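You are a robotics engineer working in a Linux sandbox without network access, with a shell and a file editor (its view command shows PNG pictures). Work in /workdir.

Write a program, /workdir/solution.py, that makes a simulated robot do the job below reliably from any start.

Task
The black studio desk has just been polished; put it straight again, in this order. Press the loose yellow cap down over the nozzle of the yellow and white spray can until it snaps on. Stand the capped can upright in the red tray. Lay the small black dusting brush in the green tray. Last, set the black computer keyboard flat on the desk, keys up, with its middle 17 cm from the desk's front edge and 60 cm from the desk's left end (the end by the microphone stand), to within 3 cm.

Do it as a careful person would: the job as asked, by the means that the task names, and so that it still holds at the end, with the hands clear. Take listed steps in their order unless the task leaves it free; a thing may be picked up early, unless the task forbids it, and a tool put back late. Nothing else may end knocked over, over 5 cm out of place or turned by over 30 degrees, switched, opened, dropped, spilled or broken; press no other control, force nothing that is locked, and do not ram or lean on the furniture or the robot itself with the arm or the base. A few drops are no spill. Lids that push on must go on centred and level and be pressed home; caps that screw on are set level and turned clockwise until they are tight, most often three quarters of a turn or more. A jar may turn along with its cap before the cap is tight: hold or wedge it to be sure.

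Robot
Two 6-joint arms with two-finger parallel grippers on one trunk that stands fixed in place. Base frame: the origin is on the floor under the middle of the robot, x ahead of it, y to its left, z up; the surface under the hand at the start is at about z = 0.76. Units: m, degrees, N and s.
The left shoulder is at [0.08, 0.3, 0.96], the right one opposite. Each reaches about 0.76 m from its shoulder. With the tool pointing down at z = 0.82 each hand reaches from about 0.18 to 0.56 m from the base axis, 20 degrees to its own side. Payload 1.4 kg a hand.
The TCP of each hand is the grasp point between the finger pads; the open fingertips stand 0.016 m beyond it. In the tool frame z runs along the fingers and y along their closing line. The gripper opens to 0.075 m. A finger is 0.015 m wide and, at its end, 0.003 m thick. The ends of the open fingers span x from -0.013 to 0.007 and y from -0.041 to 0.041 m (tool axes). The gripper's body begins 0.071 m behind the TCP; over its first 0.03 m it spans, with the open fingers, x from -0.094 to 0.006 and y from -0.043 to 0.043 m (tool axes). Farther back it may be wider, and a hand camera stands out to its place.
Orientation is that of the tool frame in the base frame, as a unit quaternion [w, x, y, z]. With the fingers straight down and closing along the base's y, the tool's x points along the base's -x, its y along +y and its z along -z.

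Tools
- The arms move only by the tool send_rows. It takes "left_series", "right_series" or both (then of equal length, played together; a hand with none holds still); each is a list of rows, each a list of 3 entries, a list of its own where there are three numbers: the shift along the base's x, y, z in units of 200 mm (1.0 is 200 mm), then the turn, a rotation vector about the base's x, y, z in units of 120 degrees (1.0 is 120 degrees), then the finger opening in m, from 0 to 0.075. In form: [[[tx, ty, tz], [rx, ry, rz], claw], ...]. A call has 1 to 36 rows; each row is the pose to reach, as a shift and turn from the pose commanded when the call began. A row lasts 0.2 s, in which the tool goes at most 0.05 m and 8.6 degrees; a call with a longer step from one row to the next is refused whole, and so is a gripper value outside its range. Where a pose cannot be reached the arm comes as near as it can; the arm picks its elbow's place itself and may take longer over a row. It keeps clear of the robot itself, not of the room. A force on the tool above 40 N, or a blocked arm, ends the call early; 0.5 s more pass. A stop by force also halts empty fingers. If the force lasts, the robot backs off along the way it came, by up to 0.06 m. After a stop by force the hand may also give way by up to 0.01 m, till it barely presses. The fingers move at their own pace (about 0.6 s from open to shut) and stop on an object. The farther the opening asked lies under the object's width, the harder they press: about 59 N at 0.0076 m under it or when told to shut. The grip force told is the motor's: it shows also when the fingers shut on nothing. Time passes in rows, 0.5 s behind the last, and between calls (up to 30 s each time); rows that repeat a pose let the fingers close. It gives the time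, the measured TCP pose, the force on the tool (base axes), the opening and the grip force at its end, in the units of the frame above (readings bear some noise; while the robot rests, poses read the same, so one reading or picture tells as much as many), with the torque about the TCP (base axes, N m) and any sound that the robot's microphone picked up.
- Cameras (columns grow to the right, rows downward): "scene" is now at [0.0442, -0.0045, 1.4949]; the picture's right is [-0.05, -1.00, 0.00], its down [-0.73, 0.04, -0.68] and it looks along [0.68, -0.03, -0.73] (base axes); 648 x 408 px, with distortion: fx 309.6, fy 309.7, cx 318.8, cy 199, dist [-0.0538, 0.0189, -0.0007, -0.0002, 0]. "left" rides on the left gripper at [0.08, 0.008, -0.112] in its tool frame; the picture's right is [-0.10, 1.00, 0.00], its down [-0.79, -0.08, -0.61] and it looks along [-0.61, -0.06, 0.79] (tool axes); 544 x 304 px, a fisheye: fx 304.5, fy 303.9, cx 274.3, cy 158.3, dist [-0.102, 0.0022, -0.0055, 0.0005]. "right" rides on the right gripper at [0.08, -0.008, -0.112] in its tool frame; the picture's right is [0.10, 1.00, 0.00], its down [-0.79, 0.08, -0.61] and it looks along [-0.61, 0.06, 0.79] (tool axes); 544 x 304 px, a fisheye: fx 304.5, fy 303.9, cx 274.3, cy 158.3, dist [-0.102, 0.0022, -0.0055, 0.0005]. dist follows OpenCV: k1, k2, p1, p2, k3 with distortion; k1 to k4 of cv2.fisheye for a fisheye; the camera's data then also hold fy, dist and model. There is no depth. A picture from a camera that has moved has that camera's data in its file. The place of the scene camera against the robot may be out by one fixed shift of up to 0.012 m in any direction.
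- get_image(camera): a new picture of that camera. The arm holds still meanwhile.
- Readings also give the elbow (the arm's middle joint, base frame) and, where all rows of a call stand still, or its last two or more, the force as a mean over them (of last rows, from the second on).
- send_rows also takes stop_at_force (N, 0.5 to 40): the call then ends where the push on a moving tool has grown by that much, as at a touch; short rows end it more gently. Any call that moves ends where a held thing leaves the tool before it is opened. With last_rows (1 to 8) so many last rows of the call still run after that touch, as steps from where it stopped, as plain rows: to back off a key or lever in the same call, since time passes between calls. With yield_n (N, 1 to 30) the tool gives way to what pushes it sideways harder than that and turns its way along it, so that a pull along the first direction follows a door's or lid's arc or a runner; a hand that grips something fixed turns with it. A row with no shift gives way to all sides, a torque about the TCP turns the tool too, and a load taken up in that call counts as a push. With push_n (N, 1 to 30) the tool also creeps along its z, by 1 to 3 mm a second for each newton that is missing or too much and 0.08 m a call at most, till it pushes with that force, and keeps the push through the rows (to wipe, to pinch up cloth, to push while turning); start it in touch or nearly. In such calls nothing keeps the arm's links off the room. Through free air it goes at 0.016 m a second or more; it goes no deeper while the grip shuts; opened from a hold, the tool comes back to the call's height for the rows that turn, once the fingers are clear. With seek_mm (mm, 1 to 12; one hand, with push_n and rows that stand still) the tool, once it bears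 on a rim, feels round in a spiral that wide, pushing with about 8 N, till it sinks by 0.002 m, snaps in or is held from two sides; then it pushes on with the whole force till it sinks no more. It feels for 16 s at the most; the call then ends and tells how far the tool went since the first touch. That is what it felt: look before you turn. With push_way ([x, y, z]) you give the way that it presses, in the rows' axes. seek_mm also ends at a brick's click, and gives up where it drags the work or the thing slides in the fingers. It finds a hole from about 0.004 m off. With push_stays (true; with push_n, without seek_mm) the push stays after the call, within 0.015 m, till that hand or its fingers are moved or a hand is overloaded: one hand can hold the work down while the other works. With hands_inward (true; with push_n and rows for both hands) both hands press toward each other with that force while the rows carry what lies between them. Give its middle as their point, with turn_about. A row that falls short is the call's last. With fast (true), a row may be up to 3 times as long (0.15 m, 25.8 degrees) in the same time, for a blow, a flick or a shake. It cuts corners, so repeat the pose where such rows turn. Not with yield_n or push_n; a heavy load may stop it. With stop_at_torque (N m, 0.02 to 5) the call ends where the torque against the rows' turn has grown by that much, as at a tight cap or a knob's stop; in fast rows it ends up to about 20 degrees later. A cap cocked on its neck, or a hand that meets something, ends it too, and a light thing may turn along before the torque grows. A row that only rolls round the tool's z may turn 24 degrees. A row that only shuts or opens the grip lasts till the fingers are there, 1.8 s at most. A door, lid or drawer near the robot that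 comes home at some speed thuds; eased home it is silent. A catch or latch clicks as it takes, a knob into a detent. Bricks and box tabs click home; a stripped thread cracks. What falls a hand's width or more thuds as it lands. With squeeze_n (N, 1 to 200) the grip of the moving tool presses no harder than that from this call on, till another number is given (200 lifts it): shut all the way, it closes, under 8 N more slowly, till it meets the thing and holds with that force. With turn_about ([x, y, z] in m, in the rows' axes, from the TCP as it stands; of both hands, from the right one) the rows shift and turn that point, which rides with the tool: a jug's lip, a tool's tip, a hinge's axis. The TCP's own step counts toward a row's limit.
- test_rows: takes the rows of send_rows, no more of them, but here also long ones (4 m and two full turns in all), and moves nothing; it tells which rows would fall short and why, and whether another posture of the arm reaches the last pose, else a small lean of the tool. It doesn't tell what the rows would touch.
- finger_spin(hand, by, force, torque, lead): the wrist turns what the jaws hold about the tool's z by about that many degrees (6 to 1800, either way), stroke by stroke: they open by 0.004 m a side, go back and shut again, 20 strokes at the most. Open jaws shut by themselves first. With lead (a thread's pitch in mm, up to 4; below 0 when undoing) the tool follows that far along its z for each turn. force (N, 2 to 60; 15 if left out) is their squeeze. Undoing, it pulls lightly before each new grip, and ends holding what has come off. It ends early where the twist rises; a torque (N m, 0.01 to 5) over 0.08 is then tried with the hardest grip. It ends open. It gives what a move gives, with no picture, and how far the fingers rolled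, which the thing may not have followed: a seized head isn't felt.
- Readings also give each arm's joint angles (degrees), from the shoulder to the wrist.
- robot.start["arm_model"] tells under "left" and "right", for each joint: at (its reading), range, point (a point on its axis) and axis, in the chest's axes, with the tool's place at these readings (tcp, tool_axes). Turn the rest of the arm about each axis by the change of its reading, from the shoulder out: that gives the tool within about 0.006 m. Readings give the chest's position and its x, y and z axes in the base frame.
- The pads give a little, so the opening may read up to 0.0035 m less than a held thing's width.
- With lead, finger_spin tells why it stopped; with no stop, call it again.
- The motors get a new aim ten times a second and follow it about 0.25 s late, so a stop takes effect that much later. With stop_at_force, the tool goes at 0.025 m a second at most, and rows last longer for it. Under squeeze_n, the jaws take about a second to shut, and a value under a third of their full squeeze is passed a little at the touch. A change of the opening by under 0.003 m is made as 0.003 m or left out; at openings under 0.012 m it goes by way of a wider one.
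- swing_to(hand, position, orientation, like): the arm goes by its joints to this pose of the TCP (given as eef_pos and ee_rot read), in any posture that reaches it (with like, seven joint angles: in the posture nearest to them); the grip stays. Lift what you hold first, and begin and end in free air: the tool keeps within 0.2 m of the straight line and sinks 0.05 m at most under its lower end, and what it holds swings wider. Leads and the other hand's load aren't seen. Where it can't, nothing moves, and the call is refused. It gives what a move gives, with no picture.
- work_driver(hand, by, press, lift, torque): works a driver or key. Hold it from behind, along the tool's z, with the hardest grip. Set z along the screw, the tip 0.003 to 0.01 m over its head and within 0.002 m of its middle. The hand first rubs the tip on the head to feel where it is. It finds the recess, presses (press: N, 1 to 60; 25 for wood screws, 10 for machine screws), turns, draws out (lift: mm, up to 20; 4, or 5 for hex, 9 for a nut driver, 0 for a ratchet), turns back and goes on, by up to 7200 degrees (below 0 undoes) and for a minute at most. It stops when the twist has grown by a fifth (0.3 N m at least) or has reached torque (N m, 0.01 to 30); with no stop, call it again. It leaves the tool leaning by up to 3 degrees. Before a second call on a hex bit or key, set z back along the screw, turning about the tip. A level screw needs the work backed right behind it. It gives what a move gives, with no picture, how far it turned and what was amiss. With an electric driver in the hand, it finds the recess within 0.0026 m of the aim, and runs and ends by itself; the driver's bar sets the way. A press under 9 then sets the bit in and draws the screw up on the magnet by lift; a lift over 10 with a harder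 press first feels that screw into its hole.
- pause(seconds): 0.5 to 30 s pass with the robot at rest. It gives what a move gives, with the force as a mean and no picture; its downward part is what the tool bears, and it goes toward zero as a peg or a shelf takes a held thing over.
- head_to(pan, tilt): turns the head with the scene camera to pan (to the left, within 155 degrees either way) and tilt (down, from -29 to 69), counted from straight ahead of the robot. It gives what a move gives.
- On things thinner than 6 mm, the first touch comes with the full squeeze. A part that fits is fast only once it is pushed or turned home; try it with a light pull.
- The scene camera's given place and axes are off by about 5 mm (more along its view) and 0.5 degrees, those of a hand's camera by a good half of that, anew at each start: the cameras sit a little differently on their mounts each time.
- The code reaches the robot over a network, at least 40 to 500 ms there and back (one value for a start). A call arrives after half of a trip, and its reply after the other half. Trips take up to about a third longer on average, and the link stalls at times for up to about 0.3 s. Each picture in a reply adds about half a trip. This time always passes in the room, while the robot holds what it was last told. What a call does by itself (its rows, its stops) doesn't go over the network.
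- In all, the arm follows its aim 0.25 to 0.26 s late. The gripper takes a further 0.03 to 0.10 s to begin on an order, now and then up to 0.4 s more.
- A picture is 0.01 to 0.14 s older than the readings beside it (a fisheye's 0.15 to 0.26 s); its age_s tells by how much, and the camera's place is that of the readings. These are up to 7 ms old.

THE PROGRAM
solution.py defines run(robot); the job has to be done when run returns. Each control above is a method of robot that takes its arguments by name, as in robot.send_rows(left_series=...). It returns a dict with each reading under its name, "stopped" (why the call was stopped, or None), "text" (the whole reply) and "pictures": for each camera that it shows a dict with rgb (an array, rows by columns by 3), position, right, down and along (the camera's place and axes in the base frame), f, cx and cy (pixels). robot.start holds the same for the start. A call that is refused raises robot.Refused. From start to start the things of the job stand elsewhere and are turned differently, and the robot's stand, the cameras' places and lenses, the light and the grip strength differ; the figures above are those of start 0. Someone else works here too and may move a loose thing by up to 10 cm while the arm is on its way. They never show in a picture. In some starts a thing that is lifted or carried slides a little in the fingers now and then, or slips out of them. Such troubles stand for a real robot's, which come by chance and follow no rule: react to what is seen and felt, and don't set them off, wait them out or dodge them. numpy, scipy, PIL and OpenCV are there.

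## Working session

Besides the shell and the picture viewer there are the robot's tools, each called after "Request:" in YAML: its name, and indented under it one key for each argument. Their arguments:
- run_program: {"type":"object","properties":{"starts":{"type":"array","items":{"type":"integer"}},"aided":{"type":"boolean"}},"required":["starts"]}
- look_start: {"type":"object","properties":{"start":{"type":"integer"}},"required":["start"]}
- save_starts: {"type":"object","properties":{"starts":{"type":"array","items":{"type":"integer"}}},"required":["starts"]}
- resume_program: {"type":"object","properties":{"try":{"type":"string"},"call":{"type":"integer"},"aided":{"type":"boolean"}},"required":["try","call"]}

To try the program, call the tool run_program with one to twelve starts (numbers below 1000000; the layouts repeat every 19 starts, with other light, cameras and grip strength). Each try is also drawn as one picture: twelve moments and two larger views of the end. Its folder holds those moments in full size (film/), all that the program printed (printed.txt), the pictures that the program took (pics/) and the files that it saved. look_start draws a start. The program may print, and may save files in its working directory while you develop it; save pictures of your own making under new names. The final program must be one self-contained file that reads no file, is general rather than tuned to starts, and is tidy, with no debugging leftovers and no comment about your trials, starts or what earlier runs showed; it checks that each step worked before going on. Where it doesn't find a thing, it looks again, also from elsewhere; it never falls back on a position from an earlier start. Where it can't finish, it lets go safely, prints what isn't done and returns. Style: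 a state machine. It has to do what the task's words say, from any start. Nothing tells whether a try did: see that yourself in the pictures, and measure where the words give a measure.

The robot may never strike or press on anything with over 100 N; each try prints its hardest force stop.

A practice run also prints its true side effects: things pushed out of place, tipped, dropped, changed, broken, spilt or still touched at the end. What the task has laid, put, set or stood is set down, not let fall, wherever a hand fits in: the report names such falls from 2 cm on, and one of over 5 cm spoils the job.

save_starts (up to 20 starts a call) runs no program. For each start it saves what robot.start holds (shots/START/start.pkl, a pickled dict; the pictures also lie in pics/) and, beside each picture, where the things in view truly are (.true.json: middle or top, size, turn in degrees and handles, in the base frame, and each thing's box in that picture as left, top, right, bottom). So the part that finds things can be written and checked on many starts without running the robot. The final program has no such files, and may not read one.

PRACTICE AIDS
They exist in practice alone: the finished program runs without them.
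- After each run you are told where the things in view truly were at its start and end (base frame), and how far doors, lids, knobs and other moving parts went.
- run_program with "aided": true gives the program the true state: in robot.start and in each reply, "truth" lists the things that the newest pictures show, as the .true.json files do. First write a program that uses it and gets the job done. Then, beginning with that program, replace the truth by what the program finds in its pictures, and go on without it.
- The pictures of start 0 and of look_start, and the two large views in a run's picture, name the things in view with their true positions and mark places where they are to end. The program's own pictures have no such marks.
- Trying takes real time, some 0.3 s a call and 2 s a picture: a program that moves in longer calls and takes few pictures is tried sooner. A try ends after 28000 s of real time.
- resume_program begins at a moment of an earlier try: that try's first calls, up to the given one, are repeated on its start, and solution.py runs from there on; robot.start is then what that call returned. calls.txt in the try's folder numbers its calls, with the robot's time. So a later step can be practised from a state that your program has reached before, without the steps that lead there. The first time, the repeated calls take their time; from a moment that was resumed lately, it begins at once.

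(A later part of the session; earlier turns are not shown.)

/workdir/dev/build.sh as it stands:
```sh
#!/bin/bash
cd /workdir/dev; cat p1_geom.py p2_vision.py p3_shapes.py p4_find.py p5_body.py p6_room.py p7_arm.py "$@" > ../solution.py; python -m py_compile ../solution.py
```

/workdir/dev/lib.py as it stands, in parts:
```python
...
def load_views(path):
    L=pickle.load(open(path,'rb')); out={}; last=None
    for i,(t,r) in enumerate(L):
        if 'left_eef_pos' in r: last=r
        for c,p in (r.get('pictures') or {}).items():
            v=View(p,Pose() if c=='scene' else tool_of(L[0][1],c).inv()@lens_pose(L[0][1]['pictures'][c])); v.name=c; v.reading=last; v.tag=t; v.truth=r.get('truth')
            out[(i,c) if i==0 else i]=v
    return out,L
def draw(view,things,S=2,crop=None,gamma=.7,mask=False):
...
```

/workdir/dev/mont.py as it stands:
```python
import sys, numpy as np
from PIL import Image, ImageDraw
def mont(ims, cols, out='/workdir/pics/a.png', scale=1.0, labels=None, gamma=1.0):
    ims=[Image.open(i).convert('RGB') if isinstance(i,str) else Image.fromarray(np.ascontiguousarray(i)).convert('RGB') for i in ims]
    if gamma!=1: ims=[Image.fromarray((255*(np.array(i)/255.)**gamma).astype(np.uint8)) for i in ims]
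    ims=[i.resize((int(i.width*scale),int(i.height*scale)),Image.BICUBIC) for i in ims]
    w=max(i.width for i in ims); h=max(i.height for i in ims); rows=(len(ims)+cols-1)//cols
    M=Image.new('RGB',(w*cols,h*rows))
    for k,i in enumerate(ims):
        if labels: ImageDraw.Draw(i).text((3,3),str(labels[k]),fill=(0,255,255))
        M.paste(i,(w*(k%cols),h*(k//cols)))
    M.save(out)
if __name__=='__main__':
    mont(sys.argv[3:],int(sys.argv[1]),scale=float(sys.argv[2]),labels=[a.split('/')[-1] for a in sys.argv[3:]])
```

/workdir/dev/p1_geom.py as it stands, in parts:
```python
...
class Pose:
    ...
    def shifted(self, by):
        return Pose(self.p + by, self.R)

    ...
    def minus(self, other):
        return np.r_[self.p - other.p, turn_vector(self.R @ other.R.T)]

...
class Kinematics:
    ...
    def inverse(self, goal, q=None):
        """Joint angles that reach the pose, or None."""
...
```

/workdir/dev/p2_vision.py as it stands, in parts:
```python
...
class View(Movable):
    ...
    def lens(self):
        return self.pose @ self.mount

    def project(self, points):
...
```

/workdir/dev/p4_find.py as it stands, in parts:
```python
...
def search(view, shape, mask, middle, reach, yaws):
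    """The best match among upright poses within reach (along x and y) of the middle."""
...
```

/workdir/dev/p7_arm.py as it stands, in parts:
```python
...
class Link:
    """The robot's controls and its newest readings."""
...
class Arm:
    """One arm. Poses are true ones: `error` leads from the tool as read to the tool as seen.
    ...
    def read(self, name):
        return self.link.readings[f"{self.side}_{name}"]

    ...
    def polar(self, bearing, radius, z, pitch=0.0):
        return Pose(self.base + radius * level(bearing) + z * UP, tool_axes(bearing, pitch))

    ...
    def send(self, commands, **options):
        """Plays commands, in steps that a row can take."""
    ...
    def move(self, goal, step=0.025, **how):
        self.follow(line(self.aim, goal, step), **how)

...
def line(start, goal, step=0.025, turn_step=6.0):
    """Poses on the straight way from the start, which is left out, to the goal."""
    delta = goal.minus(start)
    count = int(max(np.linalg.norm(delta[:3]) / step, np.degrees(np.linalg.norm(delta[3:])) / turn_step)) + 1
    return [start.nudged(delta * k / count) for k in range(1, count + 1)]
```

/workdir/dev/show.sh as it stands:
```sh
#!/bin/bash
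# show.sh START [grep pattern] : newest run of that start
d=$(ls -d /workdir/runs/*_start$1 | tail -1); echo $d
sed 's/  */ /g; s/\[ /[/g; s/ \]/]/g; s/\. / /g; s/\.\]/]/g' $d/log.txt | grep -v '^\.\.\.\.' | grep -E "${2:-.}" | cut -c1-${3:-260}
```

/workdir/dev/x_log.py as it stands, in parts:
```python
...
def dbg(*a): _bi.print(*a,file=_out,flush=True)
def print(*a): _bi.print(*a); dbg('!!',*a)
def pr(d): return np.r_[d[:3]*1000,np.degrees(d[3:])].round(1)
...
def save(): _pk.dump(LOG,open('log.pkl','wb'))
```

Request:
run_program:
  starts: [3,4,5,6]

```text
start 3: the program ran to its end; ended at 372 s after 302 calls; force stops 0; side effects: none; picture: runs/018_start3/film.png
truly, at the start (base frame, m): furniture polish can middle [0.544, -0.053, 0.857], turned 57.0 degrees; reject tray top [0.58, -0.18, 0.763], turned -90.0 degrees; dusting brush middle [0.394, -0.326, 0.777], turned -93.0 degrees; tested tray top [0.53, -0.3, 0.763], turned 0.0 degrees; computer keyboard middle [0.483, 0.425, 0.768], turned -91.0 degrees; studio desk middle [0.76, -0.572, 0.384], turned -90.0 degrees; right key middle [0.434, 0.304, 0.784], slid to -0.0 (shut 0.0, open 0.004); down key middle [0.434, 0.323, 0.784], slid to -0.0 (shut 0.0, open 0.004); keypad zero key middle [0.433, 0.271, 0.784], slid to -0.0 (shut 0.0, open 0.004); left key middle [0.434, 0.342, 0.784], slid to -0.0 (shut 0.0, open 0.004); keypad one key middle [0.452, 0.28, 0.784], slid to -0.0 (shut 0.0, open 0.004); up key middle [0.453, 0.323, 0.784], slid to -0.0 (shut 0.0, open 0.004); keypad two key middle [0.452, 0.262, 0.784], slid to -0.0 (shut 0.0, open 0.004); keypad period key middle [0.433, 0.243, 0.784], slid to -0.0 (shut 0.0, open 0.004); keypad four key middle [0.471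, 0.28, 0.784], slid to -0.0 (shut 0.0, open 0.004); right control key middle [0.435, 0.367, 0.784], slid to -0.0 (shut 0.0, open 0.004)
truly, at the end (base frame, m): furniture polish can middle [0.584, -0.181, 0.86], turned 59.0 degrees; reject tray top [0.58, -0.18, 0.763], turned -90.0 degrees; dusting brush middle [0.532, -0.301, 0.78], turned -2.0 degrees; tested tray top [0.53, -0.3, 0.763], turned 0.0 degrees; computer keyboard middle [0.537, 0.256, 0.768], turned -89.0 degrees; studio desk middle [0.76, -0.572, 0.384], turned -90.0 degrees; microfiber cloth middle [0.468, -0.502, 0.763], its own corners [[0.358, -0.409, 0.763], [0.374, -0.606, 0.763], [0.571, -0.591, 0.766], [0.556, -0.395, 0.763]], 100% lying open; metronome weight middle [0.61, -0.575, 0.902], slid to 0.04 (shut 0.0, open 0.075); metronome rod middle [0.61, -0.575, 0.877], turned to 0.0 degrees (shut 0.0, open 22.0); tested tray middle [0.53, -0.3, 0.772], turned 0.0 degrees; lid middle [0.584, -0.181, 0.953], turned -95.0 degrees; metronome middle [0.649, -0.575, 0.86], turned -90.0 degrees; wireless mouse middle [0.67, -0.35, 0.779], turned -90.0 degrees; reject tray middle [0.58, -0.18, 0.772], turned -90.0 degrees
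truly, parts that move: right key slides from 0 (shut) to 4 (open) mm: -0 at the start, -0 to -0 on the way, -0 at the end; down key slides from 0 (shut) to 4 (open) mm: -0 at the start, -0 to -0 on the way, -0 at the end; keypad zero key slides from 0 (shut) to 4 (open) mm: -0 at the start, -0 to -0 on the way, -0 at the end; left key slides from 0 (shut) to 4 (open) mm: -0 at the start, -0 to -0 on the way, -0 at the end; keypad one key slides from 0 (shut) to 4 (open) mm: -0 at the start, -0 to -0 on the way, -0 at the end; up key slides from 0 (shut) to 4 (open) mm: -0 at the start, -0 to -0 on the way, -0 at the end; keypad two key slides from 0 (shut) to 4 (open) mm: -0 at the start, -0 to -0 on the way, -0 at the end; keypad period key slides from 0 (shut) to 4 (open) mm: -0 at the start, -0 to -0 on the way, -0 at the end
take_brush: the green tray is not where it should be
shift_keyboard: the fingertips do not push the keyboard as they should
take_brush: no clear way to the brush
The desk is put straight.

start 4: the program ran to its end; ended at 281 s after 224 calls; force stops 0; side effects: none; picture: runs/018_start4/film.png
truly, at the start (base frame, m): furniture polish can middle [0.474, -0.115, 0.857], turned 51.0 degrees; reject tray top [0.48, -0.23, 0.763], turned -90.0 degrees; dusting brush middle [0.295, -0.258, 0.777], turned 131.0 degrees; tested tray top [0.43, -0.35, 0.763], turned 0.0 degrees; computer keyboard middle [0.393, 0.314, 0.768], turned -91.0 degrees; studio desk middle [0.66, -0.622, 0.384], turned -90.0 degrees; open bracket key middle [0.401, 0.3, 0.784], slid to -0.0 (shut 0.0, open 0.004); quote key middle [0.383, 0.295, 0.784], slid to -0.0 (shut 0.0, open 0.004); p key middle [0.402, 0.319, 0.784], slid to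 -0.0 (shut 0.0, open 0.004); semicolon key middle [0.383, 0.314, 0.784], slid to -0.0 (shut 0.0, open 0.004); close bracket key middle [0.401, 0.281, 0.784], slid to -0.0 (shut 0.0, open 0.004); minus key middle [0.42, 0.309, 0.784], slid to -0.0 (shut 0.0, open 0.004); equals key middle [0.42, 0.29, 0.784], slid to -0.0 (shut 0.0, open 0.004); slash key middle [0.364, 0.305, 0.784], slid to -0.0 (shut 0.0, open 0.004); l key middle [0.383, 0.333, 0.784], slid to -0.0 (shut 0.0, open 0.004); zero key middle [0.42, 0.328, 0.784], slid to -0.0 (shut 0.0, open 0.004)
truly, at the end (base frame, m): furniture polish can middle [0.477, -0.232, 0.86], turned 53.0 degrees; reject tray top [0.48, -0.23, 0.763], turned -90.0 degrees; dusting brush middle [0.435, -0.352, 0.78], turned 178.0 degrees; tested tray top [0.43, -0.35, 0.763], turned 0.0 degrees; computer keyboard middle [0.421, 0.204, 0.768], turned -92.0 degrees; studio desk middle [0.66, -0.622, 0.384], turned -90.0 degrees; microfiber cloth middle [0.368, -0.552, 0.763], its own corners [[0.258, -0.459, 0.763], [0.274, -0.656, 0.763], [0.471, -0.641, 0.766], [0.456, -0.445, 0.763]], 100% lying open; tested tray middle [0.43, -0.35, 0.772], turned 0.0 degrees; lid middle [0.477, -0.232, 0.953], turned -99.0 degrees; metronome rod middle [0.51, -0.625, 0.877], turned to 0.0 degrees (shut 0.0, open 22.0); metronome middle [0.549, -0.625, 0.86], turned -90.0 degrees; wireless mouse middle [0.57, -0.4, 0.779], turned -90.0 degrees; reject tray middle [0.48, -0.23, 0.772], turned -90.0 degrees; charging plug middle [0.549, -0.253, 0.763], turned -100.0 degrees; control key middle [0.381, 0.405, 0.784], slid to -0.0 (shut 0.0, open 0.004); system key middle [0.38, 0.381, 0.784], slid to -0.0 (shut 0.0, open 0.004)
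truly, parts that move: open bracket key slides from 0 (shut) to 4 (open) mm: -0 at the start, -0 to -0 on the way, -0 at the end; quote key slides from 0 (shut) to 4 (open) mm: -0 at the start, -0 to -0 on the way, -0 at the end; p key slides from 0 (shut) to 4 (open) mm: -0 at the start, -0 to -0 on the way, -0 at the end; semicolon key slides from 0 (shut) to 4 (open) mm: -0 at the start, -0 to -0 on the way, -0 at the end; close bracket key slides from 0 (shut) to 4 (open) mm: -0 at the start, -0 to -0 on the way, -0 at the end; minus key slides from 0 (shut) to 4 (open) mm: -0 at the start, -0 to -0 on the way, -0 at the end; equals key slides from 0 (shut) to 4 (open) mm: -0 at the start, -0 to -0 on the way, -0 at the end; slash key slides from 0 (shut) to 4 (open) mm: -0 at the start, -0 to -0 on the way, -0 at the end
The desk is put straight.

start 5: the program ran to its end; ended at 393 s after 279 calls; force stops 0; side effects: none; picture: runs/018_start5/film.png
truly, at the start (base frame, m): furniture polish can middle [0.489, -0.066, 0.857], turned 153.0 degrees; reject tray top [0.48, -0.18, 0.763], turned -90.0 degrees; dusting brush middle [0.334, -0.142, 0.777], turned -29.0 degrees; tested tray top [0.43, -0.3, 0.763], turned 0.0 degrees; computer keyboard middle [0.406, 0.415, 0.768], turned -91.0 degrees; studio desk middle [0.66, -0.572, 0.384], turned -90.0 degrees; page down key middle [0.413, 0.293, 0.784], slid to -0.0 (shut 0.0, open 0.004); end key middle [0.413, 0.312, 0.784], slid to -0.0 (shut 0.0, open 0.004); up key middle [0.376, 0.313, 0.784], slid to -0.0 (shut 0.0, open 0.004); keypad four key middle [0.394, 0.27, 0.784], slid to -0.0 (shut 0.0, open 0.004); keypad seven key middle [0.413, 0.27, 0.784], slid to -0.0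 (shut 0.0, open 0.004); page up key middle [0.432, 0.293, 0.784], slid to -0.0 (shut 0.0, open 0.004); delete key middle [0.413, 0.331, 0.784], slid to -0.0 (shut 0.0, open 0.004); home key middle [0.432, 0.312, 0.784], slid to -0.0 (shut 0.0, open 0.004); keypad one key middle [0.375, 0.27, 0.784], slid to -0.0 (shut 0.0, open 0.004); right key middle [0.357, 0.294, 0.784], slid to -0.0 (shut 0.0, open 0.004)
truly, at the end (base frame, m): furniture polish can middle [0.476, -0.183, 0.86], turned 156.0 degrees; reject tray top [0.48, -0.18, 0.763], turned -90.0 degrees; dusting brush middle [0.432, -0.298, 0.78], turned 3.0 degrees; tested tray top [0.43, -0.3, 0.763], turned 0.0 degrees; computer keyboard middle [0.409, 0.254, 0.768], turned -90.0 degrees; studio desk middle [0.66, -0.572, 0.384], turned -90.0 degrees; microfiber cloth middle [0.368, -0.502, 0.763], its own corners [[0.258, -0.409, 0.763], [0.274, -0.606, 0.763], [0.471, -0.591, 0.766], [0.456, -0.395, 0.763]], 100% lying open; metronome weight middle [0.51, -0.575, 0.902], slid to 0.04 (shut 0.0, open 0.075); metronome rod middle [0.51, -0.575, 0.877], turned to 0.0 degrees (shut 0.0, open 22.0); tested tray middle [0.43, -0.3, 0.772], turned 0.0 degrees; lid middle [0.476, -0.183, 0.953], turned -99.0 degrees; metronome middle [0.549, -0.575, 0.86], turned -90.0 degrees; wireless mouse middle [0.57, -0.35, 0.779], turned -90.0 degrees; control key middle [0.362, 0.453, 0.784], slid to -0.0 (shut 0.0, open 0.004); system key middle [0.362, 0.43, 0.784], slid to -0.0 (shut 0.0, open 0.004); reject tray middle [0.48, -0.18, 0.772], turned -90.0 degrees
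truly, parts that move: page down key slides from 0 (shut) to 4 (open) mm: -0 at the start, -0 to -0 on the way, -0 at the end; end key slides from 0 (shut) to 4 (open) mm: -0 at the start, -0 to -0 on the way, -0 at the end; up key slides from 0 (shut) to 4 (open) mm: -0 at the start, -0 to -0 on the way, -0 at the end; keypad four key slides from 0 (shut) to 4 (open) mm: -0 at the start, -0 to -0 on the way, -0 at the end; keypad seven key slides from 0 (shut) to 4 (open) mm: -0 at the start, -0 to -0 on the way, -0 at the end; page up key slides from 0 (shut) to 4 (open) mm: -0 at the start, -0 to -0 on the way, -0 at the end; delete key slides from 0 (shut) to 4 (open) mm: -0 at the start, -0 to -0 on the way, -0 at the end; home key slides from 0 (shut) to 4 (open) mm: -0 at the start, -0 to -0 on the way, -0 at the end
shift_keyboard: the fingertips do not push the keyboard as they should
shift_keyboard: the fingertips do not push the keyboard as they should
The desk is put straight.

start 6: the program ran to its end; ended at 318 s after 273 calls; force stops 0; side effects: none; picture: runs/018_start6/film.png
truly, at the start (base frame, m): furniture polish can middle [0.503, -0.048, 0.857], turned -139.0 degrees; reject tray top [0.48, -0.18, 0.763], turned -90.0 degrees; dusting brush middle [0.316, -0.153, 0.777], turned 160.0 degrees; tested tray top [0.43, -0.3, 0.763], turned 0.0 degrees; computer keyboard middle [0.319, 0.378, 0.768], turned -91.0 degrees; studio desk middle [0.66, -0.572, 0.384], turned -90.0 degrees; print key middle [0.37, 0.293, 0.784], slid to -0.0 (shut 0.0, open 0.004); f twelve key middle [0.37, 0.317, 0.784], slid to -0.0 (shut 0.0, open 0.004); scroll key middle [0.37, 0.274, 0.784], slid to -0.0 (shut 0.0, open 0.004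); f eleven key middle [0.37, 0.335, 0.784], slid to -0.0 (shut 0.0, open 0.004); pause key middle [0.369, 0.256, 0.784], slid to -0.0 (shut 0.0, open 0.004); insert key middle [0.345, 0.293, 0.784], slid to -0.0 (shut 0.0, open 0.004); home key middle [0.345, 0.275, 0.784], slid to -0.0 (shut 0.0, open 0.004); backspace key middle [0.346, 0.326, 0.784], slid to -0.0 (shut 0.0, open 0.004); f ten key middle [0.371, 0.354, 0.784], slid to -0.0 (shut 0.0, open 0.004); page up key middle [0.345, 0.256, 0.784], slid to -0.0 (shut 0.0, open 0.004)
truly, at the end (base frame, m): furniture polish can middle [0.48, -0.18, 0.86], turned -137.0 degrees; reject tray top [0.48, -0.18, 0.763], turned -90.0 degrees; dusting brush middle [0.429, -0.3, 0.78], turned -180.0 degrees; tested tray top [0.43, -0.3, 0.763], turned 0.0 degrees; computer keyboard middle [0.319, 0.378, 0.768], turned -91.0 degrees; studio desk middle [0.66, -0.572, 0.384], turned -90.0 degrees; metronome weight middle [0.51, -0.575, 0.902], slid to 0.04 (shut 0.0, open 0.075); microfiber cloth middle [0.368, -0.502, 0.763], its own corners [[0.258, -0.409, 0.763], [0.274, -0.606, 0.763], [0.471, -0.591, 0.766], [0.456, -0.395, 0.763]], 100% lying open; metronome rod middle [0.51, -0.575, 0.877], turned to 0.0 degrees (shut 0.0, open 22.0); tested tray middle [0.43, -0.3, 0.772], turned 0.0 degrees; lid middle [0.48, -0.18, 0.953], turned -94.0 degrees; system key middle [0.274, 0.554, 0.784], slid to -0.0 (shut 0.0, open 0.004); control key middle [0.274, 0.577, 0.784], slid to -0.0 (shut 0.0, open 0.004); alt key middle [0.274, 0.531, 0.784], slid to -0.0 (shut 0.0, open 0.004); metronome middle [0.549, -0.575, 0.86], turned -90.0 degrees; shift key middle [0.293, 0.568, 0.784], slid to -0.0 (shut 0.0, open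 0.004)
truly, parts that move: print key slides from 0 (shut) to 4 (open) mm: -0 at the start, -0 to -0 on the way, -0 at the end; f twelve key slides from 0 (shut) to 4 (open) mm: -0 at the start, -0 to -0 on the way, -0 at the end; scroll key slides from 0 (shut) to 4 (open) mm: -0 at the start, -0 to -0 on the way, -0 at the end; f eleven key slides from 0 (shut) to 4 (open) mm: -0 at the start, -0 to -0 on the way, -0 at the end; pause key slides from 0 (shut) to 4 (open) mm: -0 at the start, -0 to -0 on the way, -0 at the end; insert key slides from 0 (shut) to 4 (open) mm: -0 at the start, -0 to -0 on the way, -0 at the end; home key slides from 0 (shut) to 4 (open) mm: -0 at the start, -0 to -0 on the way, -0 at the end; backspace key slides from 0 (shut) to 4 (open) mm: -0 at the start, -0 to -0 on the way, -0 at the end
take_brush: no clear way to the brush
take_brush: no clear way to the brush
take_brush: no clear way to the brush
take_brush: no clear way to the brush
take_brush: no clear way to the brush
take_brush: the green tray is not to be seen
take_brush: no clear way to the brush
Not done: brush not in the green tray; keyboard not in its place
```

```bash
cd /workdir/dev; cat > sm.sh <<'E'
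#!/bin/bash
# sm.sh STARTS... : short summary
for s in "$@"; do d=$(ls -d /workdir/runs/*_start$s | tail -1); python - $d <<'P'
import sys,re
t=open(sys.argv[1]+'/log.txt').read().split('\n'); out=[]
for i,l in enumerate(t):
    if l.startswith('=='): out.append(l.split()[1].replace('survey','.').replace('shift_keyboard','kb'))
    elif l.startswith('!!'): out.append('<'+l[3:].split(': ',1)[-1]+'>')
    elif '**' in l:
        m=re.search(r'F \[.*?(-[\d.]+) *\] ft \[.*, (.*?)\]',t[i+1]) if i+1<len(t) else None
        out.append('**'+re.sub(r'\s+',' ',l.replace('**','').strip())[:70]+(f' F{m.group(1)} ft{m.group(2)}' if m else ''))
print(sys.argv[1][14:],' '.join(out))
P
done
E
chmod +x sm.sh; ./sm.sh 3 4 5 6; ./show.sh 6 ' S ' 330 | tail -7 | cut -c60-; ./show.sh 3 ' S ' 330 | cut -c1-
```

```text
018_start3 . take_cap fetch_can put_down . take_cap bring_cap seat_cap press_cap **99 ['heard: snap'] F-22. ft18.8 lift_can stand_can . take_brush lay_brush . take_brush <the green tray is not where it should be> back_off . kb <the fingertips do not push the keyboard as they should> back_off . take_brush <no clear way to the brush> back_off . kb . kb . finish <The desk is put straight.>
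018_start4 . take_cap fetch_can put_down . take_cap bring_cap seat_cap press_cap **92 ['heard: snap'] F-16. ft12.4 lift_can stand_can . take_brush lay_brush . kb . kb . finish <The desk is put straight.>
018_start5 . take_cap fetch_can put_down . take_cap bring_cap seat_cap press_cap **98 ['heard: snap'] F-24. ft20.0 lift_can stand_can . take_brush lay_brush . kb <the fingertips do not push the keyboard as they should> back_off . kb <the fingertips do not push the keyboard as they should> back_off . kb **243 ['heard: click'] F-0.8 ft3.2 **252 ['heard: click'] . kb . finish <The desk is put straight.>
018_start6 . take_cap fetch_can put_down . take_cap bring_cap seat_cap press_cap **89 ['heard: snap'] F-18. ft16.8 lift_can stand_can . take_brush lay_brush . take_brush <no clear way to the brush> back_off . take_brush <no clear way to the brush> back_off . take_brush <no clear way to the brush> back_off . take_brush <no clear way to the brush> back_off . take_brush <no clear way to the brush> back_off . take_brush <the green tray is not to be seen> back_off . take_brush <no clear way to the brush> back_off . give_up <brush not in the green tray; keyboard not in its place>
': (480, -188, 153), 'red tray': (477, -188, -90), 'brush': (412, -276, 1), 'green tray': (417, -305, 0)} off [0.1025 -0.1174] spare 0.0046 -0.0080
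': (481, -188, 153), 'red tray': (476, -188, -89), 'brush': (424, -308, 1), 'green tray': (442, -309, 0)} off [0.1023 -0.1174] spare 0.0037 -0.0119
': (480, -188, 153), 'red tray': (475, -188, -90), 'brush': (424, -308, 1), 'green tray': (438, -310, 0)} off [0.1025 -0.1178] spare 0.0033 -0.0078
': (479, -188, 153), 'red tray': (475, -188, -90), 'brush': (411, -278, 0), 'green tray': (417, -306, 0)} off [0.1026 -0.1183] spare 0.0042 -0.0068
': (479, -189, 153), 'red tray': (476, -189, -90), 'brush': (411, -275, 1)} off [0.1026 -0.118] spare 0.0047 -1.0000
': (479, -188, 153), 'red tray': (475, -188, -90), 'brush': (410, -277, -1), 'green tray': (413, -305, 0)} off [0.1025 -0.1172] spare 0.0040 -0.0063
': (481, -188, 153), 'red tray': (476, -188, -89), 'brush': (424, -308, 1), 'green tray': (442, -310, 0)} off [0.1024 -0.1177] spare 0.0035 -0.0119
/workdir/runs/018_start3
 S {'desk': (345, 863, 0), 'keyboard': (476, 433, -1), 'can': (548, -51, 173), 'cap': (455, -48, 170), 'red tray': (585, -180, -89), 'green tray': (535, -298, 0), 'brush': (396, -324, 87)} off [0.0392 -0.1705] spare -0.1108 -0.0998
 S {'can': (463, -200, 150), 'cap': (454, -49, 170), 'red tray': (588, -178, -89), 'green tray': (535, -298, 0), 'brush': (396, -324, 86), 'desk': (348, 853, 0), 'keyboard': (480, 424, -1)} off [0.039 -0.1706] spare -0.1175 -0.1003
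 S {'desk': (348, 853, 0), 'keyboard': (480, 424, -1), 'can': (592, -182, 158), 'red tray': (584, -180, -89), 'green tray': (535, -298, -1), 'brush': (396, -324, 86)} off [0.0388 -0.1705] spare -0.0005 -0.1000
 S {'desk': (348, 853, 0), 'keyboard': (480, 424, -1), 'can': (589, -181, 158), 'red tray': (581, -181, -89), 'brush': (514, -268, 0), 'green tray': (544, -361, 0)} off [0.0388 -0.1708] spare 0.0003 -0.0705
 S {'desk': (348, 853, 0), 'keyboard': (480, 424, -1), 'can': (589, -181, 158), 'red tray': (580, -181, -90), 'brush': (534, -302, -1), 'green tray': (536, -300, 0)} off [0.0388 -0.1706] spare -0.0007 0.0036
 S {'desk': (348, 853, 0), 'keyboard': (481, 316, 2), 'can': (588, -181, 158), 'red tray': (578, -179, -90), 'green tray': (531, -297, 0), 'brush': (517, -268, -1)} off [0.0377 -0.0622] spare -0.0012 -0.0091
 S {'desk': (348, 853, 0), 'keyboard': (481, 316, 2), 'can': (588, -181, 157), 'red tray': (579, -180, -89), 'green tray': (532, -297, 0), 'brush': (534, -300, -1)} off [0.0377 -0.0628] spare -0.0005 0.0034
 S {'desk': (348, 853, 0), 'keyboard': (482, 255, 1), 'can': (588, -181, 158), 'red tray': (579, -179, -90), 'green tray': (531, -298, -1), 'brush': (534, -300, -1)} off [0.0368 -0.0013] spare -0.0003 0.0035
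 S {'desk': (348, 853, 0), 'keyboard': (534, 256, 1), 'can': (588, -181, 158), 'red tray': (579, -180, -89), 'green tray': (532, -297, 0), 'brush': (534, -300, -1)} off [-0.0152 -0.0032] spare -0.0003 0.0040
```

```bash
cd /workdir/dev; cat > t43.py <<'E'
from lib import *
ims=[]
for run in sys.argv[1:]:
    d=glob.glob(f'/workdir/runs/{run}')[0]; V,L=load_views(d+'/log.pkl'); S=pickle.load(open(d+'/state.pkl','rb'))
    k=[k for k,v in V.items() if v.name=='scene' and v.lens.R[1,2]<0][-1]; v=V[k]
    c=v.project(S[-1][3]['green tray'][1]+[0.02,0.05,0.02]); x0,y0=int(c[0]-60),int(c[1]-50)
    ims.append(draw(v,[],S=4,crop=(x0,y0,x0+110,y0+90)))
cv2.imwrite('/workdir/pics/a.png',np.hstack(ims)[...,::-1])
E
python t43.py 018_start3 018_start4 018_start6
```

```text
Traceback (most recent call last):
  File "/workdir/dev/t43.py", line 6, in <module>
    c=v.project(S[-1][3]['green tray'][1]+[0.02,0.05,0.02]); x0,y0=int(c[0]-60),int(c[1]-50)
                ~~~~~~~~^^^^^^^^^^^^^^
KeyError: 'green tray'
```

View /workdir/pics/a.png

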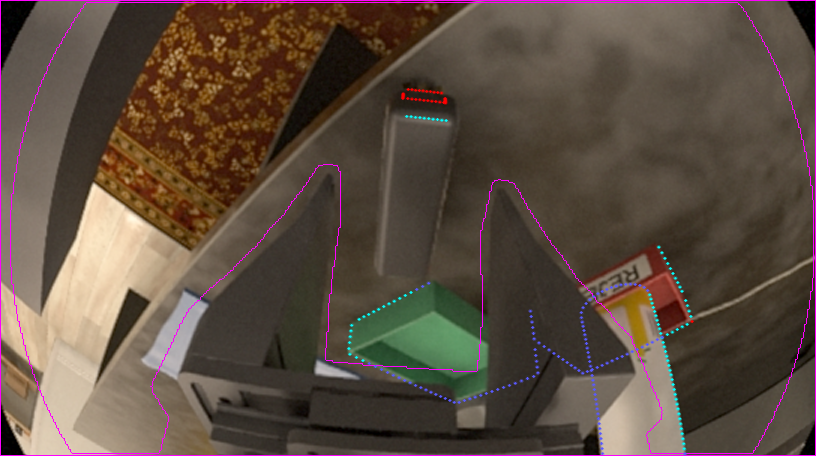

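```bash
cd /workdir/dev; sed -i "s/S\[-1\]\[3\]\['green tray'\]/S[0][3]['green tray']/" t43.py; python t43.py 018_start3 018_start4 018_start6 && echo ok
```

```text
ok
```

View /workdir/pics/a.png

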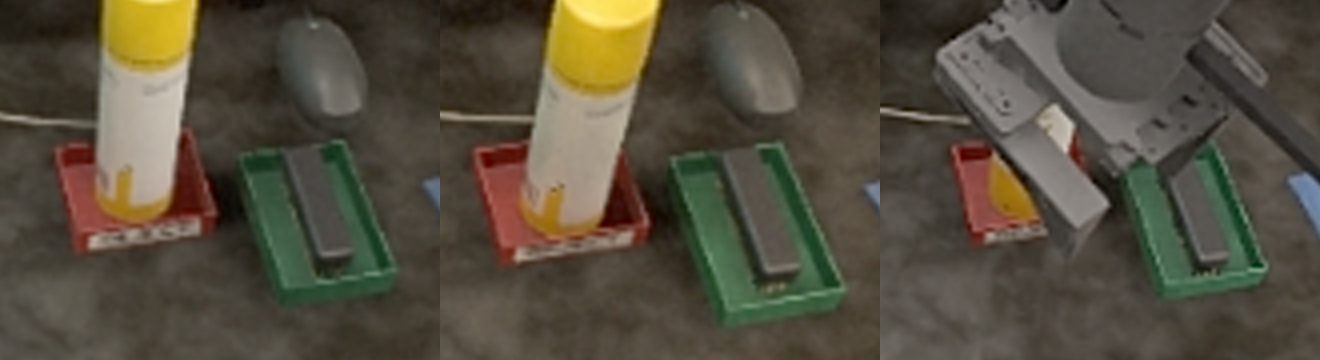

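```bash
cd /workdir/dev; ./show.sh 5 . 150 | awk '/== shift_keyboard/{f=1} f' | grep -v '^ S\|== survey\|== back' | cut -c1-135 | head -95
```

```text
== shift_keyboard 177 t 218.2
 179 l [391 679 846] miss [-0.1 -5.1 -4.1 -1.1 0.4 -0.3] w0.0
 180 l [389 672 823] miss [1.2 1.9 4.3 0.9 -0.5 0.1] w0.0
 183 l [390 674 791] miss [0.6 0.1 2.4 0.1 0.1 0.1] w0.0
 184 l [389 670 782] miss [1.3 4.1 7.6 0.6 -0.2 0.1] w0.0
 185 l [391 673 786] miss [-0.7 0.9 1 -0 0.2 0.1] w0.0
 186 l [392 675 786] miss [-1.7 -0.7 -2 -0.5 0.5 0.2] w0.0
 187 l [393 675 786] miss [-2.2 -1 -4.7 -0.6 0.5 0.2] w0.0
 188 l [393 674 783] miss [-2.1 0.2 -1.4 -0.3 0.3 -0] w0.0
 189 l [392 675 786] miss [-1.1 -1.1 -4.2 -0.4 0.3 -0] w0.0
 190 l [386 670 777] miss [4.7 4.4 5.3 0.9 -0.8 -0.1] w0.0
 191 l [392 675 786] miss [-1.3 -0.7 -3.7 -0.6 0.2 0.3] w0.0
 192 l [390 674 781] miss [0.8 -0.1 1.3 0.2 0 -0.3] w0.0
 193 l [392 662 782] miss [-1.1 -1.7 -0.2 -0 0.3 -0] w0.0
 194 l [392 655 785] miss [-1.5 -7.4 -3.4 -1.5 1 -0.2] F [-0 -0.2 -0] w0.0
 195 l [392 651 787] miss [-1.3 -9.7 -4.8 -2.1 0.9 0.1] F [-0 -1 -0.1] w0.0
 196 l [393 667 843] miss [-2.1 1.9 -6.9 -0.4 0.3 0.4] w0.0
!! shift_keyboard: the fingertips do not push the keyboard as they should
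 198 r [320 -449 1000] miss [0.1 -1 -0.2 1 -0.5 -0.3] w74.5
 200 l [61 561 1003] miss [-0.7 -0.8 -2.6 -0.3 0.2 0.4] w0.0
== shift_keyboard 204 t 267.3
 206 l [385 674 837] miss [5.4 -0.2 5.2 0.7 -0.8 -0.7] w0.0
 207 l [391 676 829] miss [0.3 -2.4 -2.4 -0.1 0.2 -0.2] w0.0
 210 l [394 672 779] miss [-3 1.9 2.5 -0.2 0.3 0.1] w0.0
 211 l [392 673 782] miss [-1.5 1.4 -0.3 0.5 -0.2 0] w0.0
 212 l [391 674 782] miss [-0.5 0.3 -0.1 0.2 -0 0] w0.0
 213 l [390 662 784] miss [1.1 -2.4 -2.4 -0.4 0.4 0.2] w0.0
 214 l [391 656 785] miss [-0.2 -7.9 -2.9 -1.6 0.8 -0.3] F [-0 -0.3 -0] w0.0
 215 l [392 652 787] miss [-0.9 -10 -4.6 -1.7 1 -0.1] F [-0 -1.1 -0.1] w0.3
 216 l [389 670 834] miss [1.7 -0.3 2.4 -0.1 -0.2 0.1] w0.0
!! shift_keyboard: the fingertips do not push the keyboard as they should
 218 l [60 561 1006] miss [-0.2 -1.1 -6.2 -0.8 0.2 0.2] w0.0
== shift_keyboard 222 t 301.6
 224 l [389 672 838] miss [1.7 1.6 3.8 -0.2 -0.2 -0.3] w0.0
 225 l [387 671 822] miss [3.2 3.1 5.1 1.2 -0.8 -0] w0.0
 226 l [390 671 826] miss [1 2.4 1.4 0.8 -0.4 0] w0.0
 229 l [391 675 782] miss [-0.5 -0.7 0.4 -0 0.2 0.1] w0.0
 230 l [391 662 782] miss [0.1 -1.1 -0.1 -0.1 0 0.1] w0.0
 231 l [392 658 784] miss [-1.8 -9.9 -1.8 -1.8 1 -0] F [-0 -0.1 -0] w0.0
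 232 l [393 656 784] miss [-2 -12.5 -2.1 -2.5 1.3 -0.2] F [-0 -1.1 -0.1] w0.0
 233 l [392 655 784] miss [-1.2 -13.4 -2 -3 1 -0.2] F [-0 -2.4 -0.2] w0.0
 234 l [391 655 782] miss [-0.5 -13.3 -0 -3.2 0.5 -0.1] F [-0 -3.7 -0.3] ft [-1.3, 3.9, 0.8] lag [41.3 9.8] w0.0
 235 l [391 654 782] miss [-0.3 -13.7 0.2 -3 0.4 -0.4] F [-0 -5 -0.4] ft [-0.4, 7.0, 1.4] lag [50 11.8] w0.0
 236 l [390 651 782] miss [0.2 -10.4 0.3 -2.3 0 -0.4] F [-0 -6.4 -0.5] ft [-1.3, 4.4, 1.1] lag [55.5 13.1] w0.0
 237 l [390 635 786] miss [0 2.2 -4 0.1 -0.4 -0] F [-0 -7.4 -0.6] ft [2.5, 12.6, -0.6] lag [46.1 10.7] w0.0
 238 l [391 629 786] miss [-0.3 -7.8 -3.6 -1.3 0.7 -0.2] F [-0 -7.2 -0.6] ft [-1.7, 6.4, 0.7] lag [53.1 11.8] w0.0
 239 l [391 623 785] miss [-1 -8.2 -3.5 -1.3 0.7 -0.2] F [-0 -8.1 -0.6] ft [0.2, 12.4, 0.4] lag [58.7 12.8] w0.0
 240 l [391 614 786] miss [-1 -5.2 -3.7 -1.6 0.7 0.1] F [-0 -8.9 -0.7] ft [0.6, 10.5, 0.6] lag [61.3 14.1] w0.0
 241 l [392 602 785] miss [-1.4 -2.3 -3.1 -0.7 0.3 -0.4] F [-0 -9.5 -0.8] ft [-0.1, 11.6, 2.3] lag [62 14.3] w0.0
 242 l [392 593 785] miss [-1.9 -4.4 -3 -0.9 0.5 -0.1] F [-0 -9.7 -0.8] ft [0.4, 11.8, 3.0] lag [65.4 14.9] w0.0
 ** 243 ['heard: click']
 243 l [392 586 785] miss [-1.7 -7.1 -3 -1.4 0.9 -0.4] F [-0 -10.2 -0.8] ft [-0.2, 12.2, 3.2] lag [70.9 16.2] w0.0
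 244 l [391 577 785] miss [-1.3 -4.7 -2.6 -0.9 0.9 -0.1] F [-0.1 -11 -0.9] ft [0.1, 12.2, 3.9] lag [73.5 16.9] w0.0
 245 l [392 562 784] miss [-1.8 0.2 -2.5 0.4 0 0.2] F [-0.1 -11.5 -0.9] ft [0.3, 11.4, 2.9] lag [71.7 16] w0.0
 246 l [392 552 785] miss [-2 -3.3 -2.6 -0.3 0.5 -0.2] F [-0.1 -11.5 -0.9] ft [-0.8, 13.6, 4.0] lag [75.1 16.5] w0.0
 247 l [392 538 784] miss [-1.6 -0.8 -2.2 -0.7 0.6 0.1] F [-0.1 -11.8 -0.9] ft [-3.1, 11.2, 9.0] lag [74.8 17.1] w0.0
 248 l [391 526 784] miss [-1 -1.7 -2.4 -0.2 0.6 -0.1] F [-0.1 -11.9 -1] ft [0.2, 13.6, 4.6] lag [75.8 17] w0.0
 249 l [392 514 784] miss [-1.8 -1.7 -2.4 -0.4 0.4 -0.3] F [-0.1 -12.1 -1] ft [1.3, 13.5, 5.1] lag [76.9 17.2] w0.0
 250 l [392 505 785] miss [-2.1 -5.1 -2.6 -0.8 0.5 -0.3] F [-0.1 -12.3 -1] ft [-0.9, 13.9, 5.8] lag [80.9 17.8] w0.0
 251 l [392 500 784] miss [-2.2 -3.7 -2.4 -0.6 0.7 -0] F [-0.1 -12.9 -1] ft [-0.2, 16.2, 6.3] lag [83.4 18.4] w0.0
 ** 252 ['heard: click']
 252 l [395 521 841] miss [-5.4 -3.2 -4.9 -0.9 0.7 0.1] w0.0
 254 l [60 558 1000] miss [0 1.7 -0.2 0.6 0.4 0.2] w0.0
== shift_keyboard 258 t 358.7
 260 l [402 535 843] miss [0.8 -1.7 -0.4 -0.7 -0 0] w0.0
 261 l [400 531 826] miss [2.6 2.2 1.2 0.4 -0.4 -0.2] w0.0
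 264 l [403 534 782] miss [-0.6 -0.5 0.4 0.2 -0.3 -0] w0.0
 265 l [404 520 782] miss [-1.5 0.2 0.4 0.2 -0 -0] w0.0
 266 l [405 509 782] miss [-2.2 -3.2 -0.2 -0.5 0.5 -0.3] w0.0
 267 l [407 508 782] miss [-4.3 -12.8 -0.2 -2.2 1.7 -0.5] F [0 -0.4 -0] w0.0
 268 l [406 507 781] miss [-3.4 -13.7 0.8 -2.2 1.3 -0.5] F [0 -1.9 -0.1] w0.0
 269 l [407 506 781] miss [-3.7 -13 1.1 -2.5 1 -0.7] F [0 -3.5 -0.3] w0.0
 270 l [407 506 781] miss [-4.3 -13.6 1.1 -2.8 1.1 -0.5] F [0 -5 -0.4] ft [-2.0, 6.7, 2.0] lag [47.9 10.1] w0.0
 271 l [406 504 781] miss [-2.9 -11.8 0.9 -2.7 0.8 -0.4] F [0 -6.5 -0.5] ft [2.4, 11.2, 3.0] lag [54.9 11.9] w0.0
 272 l [401 492 783] miss [2 -2.7 -1.2 -1.5 -0.8 0.2] F [0 -7.9 -0.6] ft [3.7, 10.1, -0.8] lag [49.9 10.6] w0.0
 273 l [400 485 782] miss [2.9 0.3 0.4 -0.5 -0.7 0.2] F [0 -8.3 -0.7] ft [2.8, 9.8, -1.9] lag [47.2 10.1] w0.0
 274 l [406 503 835] miss [-3.2 -0.7 1.4 -0.4 0.1 0.2] w0.0
 276 l [61 559 1000] miss [-0.5 1.4 0.3 -0.3 0.8 -0.5] w0.0
== finish 280 t 392.6
!! The desk is put straight.
```

```bash
cd /workdir/dev; ./show.sh 3 . 150 | awk '/== shift_keyboard/{f=1} f' | grep -v '^ S\|== survey\|== back\| r \| L ' | cut -c1-135 | awk 'NR<=34 || NR>=58'
```

```text
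== shift_keyboard 200 t 215.7
 202 l [456 677 848] miss [2 -1 -6.8 -1 0 -0] w0.0
 203 l [458 677 827] miss [-0.6 -1.3 -0.1 -0.1 0.1 -0.1] w0.0
 206 l [459 678 794] miss [-1 -1.5 -1 -0.3 0.2 -0] w0.0
 207 l [457 674 787] miss [0.7 1.8 2.9 0.6 -0.4 0.2] w0.0
 208 l [458 675 787] miss [0.3 1 -0.9 0.4 -0.2 0.2] w0.0
 209 l [457 674 779] miss [1 2.2 4.2 0.6 -0.3 -0] w0.0
 210 l [460 678 780] miss [-2.1 -2 0.5 -0.3 0.5 0] w0.0
 211 l [458 674 774] miss [0.2 1.8 3.4 0.4 -0.1 -0] w0.0
 212 l [460 678 778] miss [-2.3 -2.2 -3.1 -0.3 0.4 0.2] w0.0
 213 l [459 675 777] miss [-1 0.7 4.6 0.3 0.2 0] w0.0
 214 l [458 675 777] miss [0 1.2 4.3 0.4 0.1 0.1] w0.0
 215 l [458 675 782] miss [0.3 1.1 -0.7 0.4 -0.1 -0] w0.0
 216 l [456 661 779] miss [1.3 -0.3 2.8 0.2 0.1 0] w0.0
 217 l [458 651 781] miss [-0 -4.2 0.5 -0.8 -0 -0.2] F [-0 -0 -0] w0.0
 218 l [457 651 782] miss [-0 -13.2 -0.2 -2.8 0.6 -0.7] F [-0 -0.4 -0] w0.0
 219 l [458 649 781] miss [-0 -12.5 0.2 -2.5 0.3 -0.8] F [-0 -1.7 -0.1] w0.0
 220 l [457 648 781] miss [0.8 -12.8 0.2 -2.4 0.3 -1] F [-0 -3 -0.2] w0.0
 221 l [457 645 785] miss [0.1 -11 -3.3 -2.3 0.3 -0.9] F [-0 -4.2 -0.3] ft [-3.4, 2.7, -1.6] lag [41.8 8.4] w0.0
 222 l [458 644 786] miss [-0.6 -13 -4.5 -2.3 0.5 -0.9] F [-0 -5.3 -0.4] ft [0.9, 9.4, -1.8] lag [50.8 10.1] w0.0
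 223 l [458 635 785] miss [-0.8 -5.5 -3.2 -1.2 -0.2 -0.5] F [-0.1 -6.7 -0.5] ft [0.8, 10.1, -1.2] lag [51.9 10.6] w0.0
 224 l [459 626 781] miss [-1.4 -4.5 0.3 -1.1 -0 -0.2] F [-0.1 -7.2 -0.6] ft [2.4, 11.7, -1.9] lag [53 10.8] w0.0
 225 l [456 612 781] miss [1.2 -0 0.8 0 -0.2 0.1] F [-0.1 -7.7 -0.6] ft [2.7, 11.1, -2.2] lag [51.4 10.3] w0.0
 226 l [457 599 781] miss [0.4 -1.5 0.8 -0.4 -0.1 -0.1] F [-0.1 -7.7 -0.6] ft [2.3, 10.5, -1.9] lag [53 10.7] w0.0
 227 l [455 584 780] miss [1.7 1.6 1.4 -0.2 -0.4 -0.2] F [-0.1 -7.8 -0.6] ft [0.8, 9.1, -1.7] lag [50.8 10.8] w0.0
 228 l [455 567 778] miss [2.2 3.1 3 1.3 -0.4 0.2] F [-0.1 -7.7 -0.6] ft [2.3, 11.0, -2.8] lag [48.2 9.3] w0.0
 229 l [455 552 780] miss [1.8 1.2 1.8 0.2 -0.4 0.2] F [-0.1 -7.3 -0.6] ft [1.5, 10.1, -3.7] lag [47.9 9.5] w0.0
 230 l [459 538 787] miss [-2.3 -0.9 -5.4 -0.6 0.6 -0.1] F [-0.1 -7.2 -0.6] ft [1.6, 10.7, -1.6] lag [48.6 10.2] w0.0
 231 l [457 557 835] miss [0 -0.7 0.9 -0.4 -0.3 -0.1] w0.0
!! shift_keyboard: the fingertips do not push the keyboard as they should
 235 l [61 560 1001] miss [-1.4 -0.3 -1 0 0.6 0.3] w0.0
== take_brush 239 t 282.7
!! take_brush: no clear way to the brush
== shift_keyboard 244 t 291.4
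 280 l [383 253 782] miss [-3.8 -0.1 -1.4 0 0.2 -0] w0.0
 281 l [382 254 781] miss [-2.1 -0.3 -0.7 0 0.3 -0.1] w0.0
 282 l [379 253 782] miss [0.2 -0.3 -1.2 -0.2 0.1 0.3] w0.0
 283 l [393 254 779] miss [0.7 -0.3 1.4 0 0.2 -0] w0.0
 284 l [406 254 780] miss [0.8 -0 1 0 0.2 -0] F [0.1 0 -0] w0.0
 285 l [408 254 775] miss [12.1 0.3 5.7 0 -2.5 0] F [0.1 0 -0] w0.0
 286 l [408 254 775] miss [13.5 -0.1 5.6 0 -2.7 0.4] F [1.2 0 -0.1] w0.0
 287 l [409 253 775] miss [13.4 0.5 5.5 0.1 -3.3 0.5] F [2.5 0 -0.2] w0.0
 288 l [409 254 775] miss [13.6 0.1 5.4 0.1 -3.2 0.2] F [3.7 0.1 -0.3] ft [-7.3, 0.9, 7.1] lag [43.4 8.7] w0.0
 289 l [410 253 775] miss [13.6 0.3 5.4 -0 -3.2 0.3] F [5 0.1 -0.4] ft [-10.4, 1.3, 9.1] lag [53.4 10.8] w0.0
 290 l [410 254 775] miss [13.8 -0.4 5.3 0 -3 0.1] F [6.2 0.1 -0.5] ft [-11.7, 1.2, 9.4] lag [63.6 12.8] w0.0
 291 l [410 253 775] miss [13.5 0.8 5.3 0 -3.1 0.4] F [7.5 0.1 -0.6] ft [-14.8, 2.7, 11.6] lag [73.3 14.9] w0.0
 292 l [411 254 776] miss [13.4 -0.3 5.1 0.1 -2.9 0.1] F [8.7 0.1 -0.7] ft [-17.1, 1.5, 11.3] lag [83.1 16.8] w0.0
 293 l [411 253 776] miss [13.7 0.5 5.2 -0.1 -2.7 0.5] F [10 0.1 -0.8] ft [-18.6, 1.4, 12.6] lag [93 18.6] w0.0
 294 l [419 255 776] miss [6.2 -0.8 5 -0 -1.3 0.1] F [11.2 0.2 -0.9] ft [-17.4, -0.3, 4.1] lag [96.4 19.1] w0.0
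 295 l [436 255 776] miss [-2.4 -0.9 4.9 -0.2 0.7 0.1] F [11.8 0.2 -0.9] ft [-19.7, 1.1, 7.0] lag [94.2 18] w0.0
 296 l [458 254 783] miss [-12.4 0.1 -2 -0.5 2.8 -0.2] F [11.5 0.2 -0.9] ft [-10.5, 0.1, -0.5] lag [81.9 15.4] w0.0
 297 l [440 254 830] miss [-0 0.1 4.4 -0 0.2 -0.2] w0.0
 299 l [59 559 1006] miss [0.6 1.3 -6.3 -0.4 0.2 -0.2] w0.0
== finish 303 t 371.5
!! The desk is put straight.
```

```bash
cd /workdir/dev; cat > e6.py <<'E'
def run(robot):
    try: body(robot)
    finally: save()
def body(robot):
    l=Link(robot); R=Arm(l,'right'); K=R.kinematics
    P=R.polar(-25,.42,.86,25); R.move(P); R.friction*=0
    R.drift*=0; R.move(P,free=False)
    c=R.command
    def go(d,rows=2,n=1):
        nonlocal c
        old=c; c=c.shifted(np.array(d,float)/1000)
        R.send(line(old,c,np.linalg.norm(d)/1000/n+1e-6)+[c]*(rows-1))
        q=K.inverse(c,R.joints); qm=K.inverse(R.reading,R.joints)
        dbg('Q',d,n,'cmd-meas',pr(c.minus(R.reading))[:3],(q-qm).round(2))
    for k in range(6): go([0,0,-2])
    for k in range(8): go([0,0,2])
    for s,n in ((-5,1),(5,1),(-10,1),(10,1),(-10,4),(10,4),(-25,2),(25,2),(-25,8),(25,8)): go([0,0,s],2,n)
    for k in range(4): go([-2,1,0])
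    for k in range(6): go([2,-1,0])
    go([0,0,0],10)
E
./build.sh x_log.py e6.py
```

```text
(no output)
```

Request:
run_program:
  starts: [5]

```text
start 5: the program ran to its end; ended at 49 s after 37 calls; force stops 0; side effects: none; picture: runs/019_start5/film.png
truly, at the start (base frame, m): furniture polish can middle [0.489, -0.066, 0.857], turned 153.0 degrees; reject tray top [0.48, -0.18, 0.763], turned -90.0 degrees; dusting brush middle [0.334, -0.142, 0.777], turned -29.0 degrees; tested tray top [0.43, -0.3, 0.763], turned 0.0 degrees; computer keyboard middle [0.406, 0.415, 0.768], turned -91.0 degrees; studio desk middle [0.66, -0.572, 0.384], turned -90.0 degrees; page down key middle [0.413, 0.293, 0.784], slid to -0.0 (shut 0.0, open 0.004); end key middle [0.413, 0.312, 0.784], slid to -0.0 (shut 0.0, open 0.004); up key middle [0.376, 0.313, 0.784], slid to -0.0 (shut 0.0, open 0.004); keypad four key middle [0.394, 0.27, 0.784], slid to -0.0 (shut 0.0, open 0.004); keypad seven key middle [0.413, 0.27, 0.784], slid to -0.0 (shut 0.0, open 0.004); page up key middle [0.432, 0.293, 0.784], slid to -0.0 (shut 0.0, open 0.004); delete key middle [0.413, 0.331, 0.784], slid to -0.0 (shut 0.0, open 0.004); home key middle [0.432, 0.312, 0.784], slid to -0.0 (shut 0.0, open 0.004); keypad one key middle [0.375, 0.27, 0.784], slid to -0.0 (shut 0.0, open 0.004); right key middle [0.357, 0.294, 0.784], slid to -0.0 (shut 0.0, open 0.004)
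truly, at the end (base frame, m): furniture polish can middle [0.489, -0.066, 0.857], turned 153.0 degrees; reject tray top [0.48, -0.18, 0.763], turned -90.0 degrees; dusting brush middle [0.334, -0.142, 0.777], turned -29.0 degrees; tested tray top [0.43, -0.3, 0.763], turned 0.0 degrees; computer keyboard middle [0.406, 0.415, 0.768], turned -91.0 degrees; studio desk middle [0.66, -0.572, 0.384], turned -90.0 degrees; page down key middle [0.413, 0.293, 0.784], slid to -0.0 (shut 0.0, open 0.004); end key middle [0.413, 0.312, 0.784], slid to -0.0 (shut 0.0, open 0.004); up key middle [0.376, 0.313, 0.784], slid to -0.0 (shut 0.0, open 0.004); keypad four key middle [0.394, 0.27, 0.784], slid to -0.0 (shut 0.0, open 0.004); keypad seven key middle [0.413, 0.27, 0.784], slid to -0.0 (shut 0.0, open 0.004); page up key middle [0.432, 0.293, 0.784], slid to -0.0 (shut 0.0, open 0.004); delete key middle [0.413, 0.331, 0.784], slid to -0.0 (shut 0.0, open 0.004); home key middle [0.432, 0.312, 0.784], slid to -0.0 (shut 0.0, open 0.004); keypad one key middle [0.375, 0.27, 0.784], slid to -0.0 (shut 0.0, open 0.004); right key middle [0.357, 0.294, 0.784], slid to -0.0 (shut 0.0, open 0.004)
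truly, parts that move: page down key slides from 0 (shut) to 4 (open) mm: -0 at the start, -0 to -0 on the way, -0 at the end; end key slides from 0 (shut) to 4 (open) mm: -0 at the start, -0 to -0 on the way, -0 at the end; up key slides from 0 (shut) to 4 (open) mm: -0 at the start, -0 to -0 on the way, -0 at the end; keypad four key slides from 0 (shut) to 4 (open) mm: -0 at the start, -0 to -0 on the way, -0 at the end; keypad seven key slides from 0 (shut) to 4 (open) mm: -0 at the start, -0 to -0 on the way, -0 at the end; page up key slides from 0 (shut) to 4 (open) mm: -0 at the start, -0 to -0 on the way, -0 at the end; delete key slides from 0 (shut) to 4 (open) mm: -0 at the start, -0 to -0 on the way, -0 at the end; home key slides from 0 (shut) to 4 (open) mm: -0 at the start, -0 to -0 on the way, -0 at the end
```

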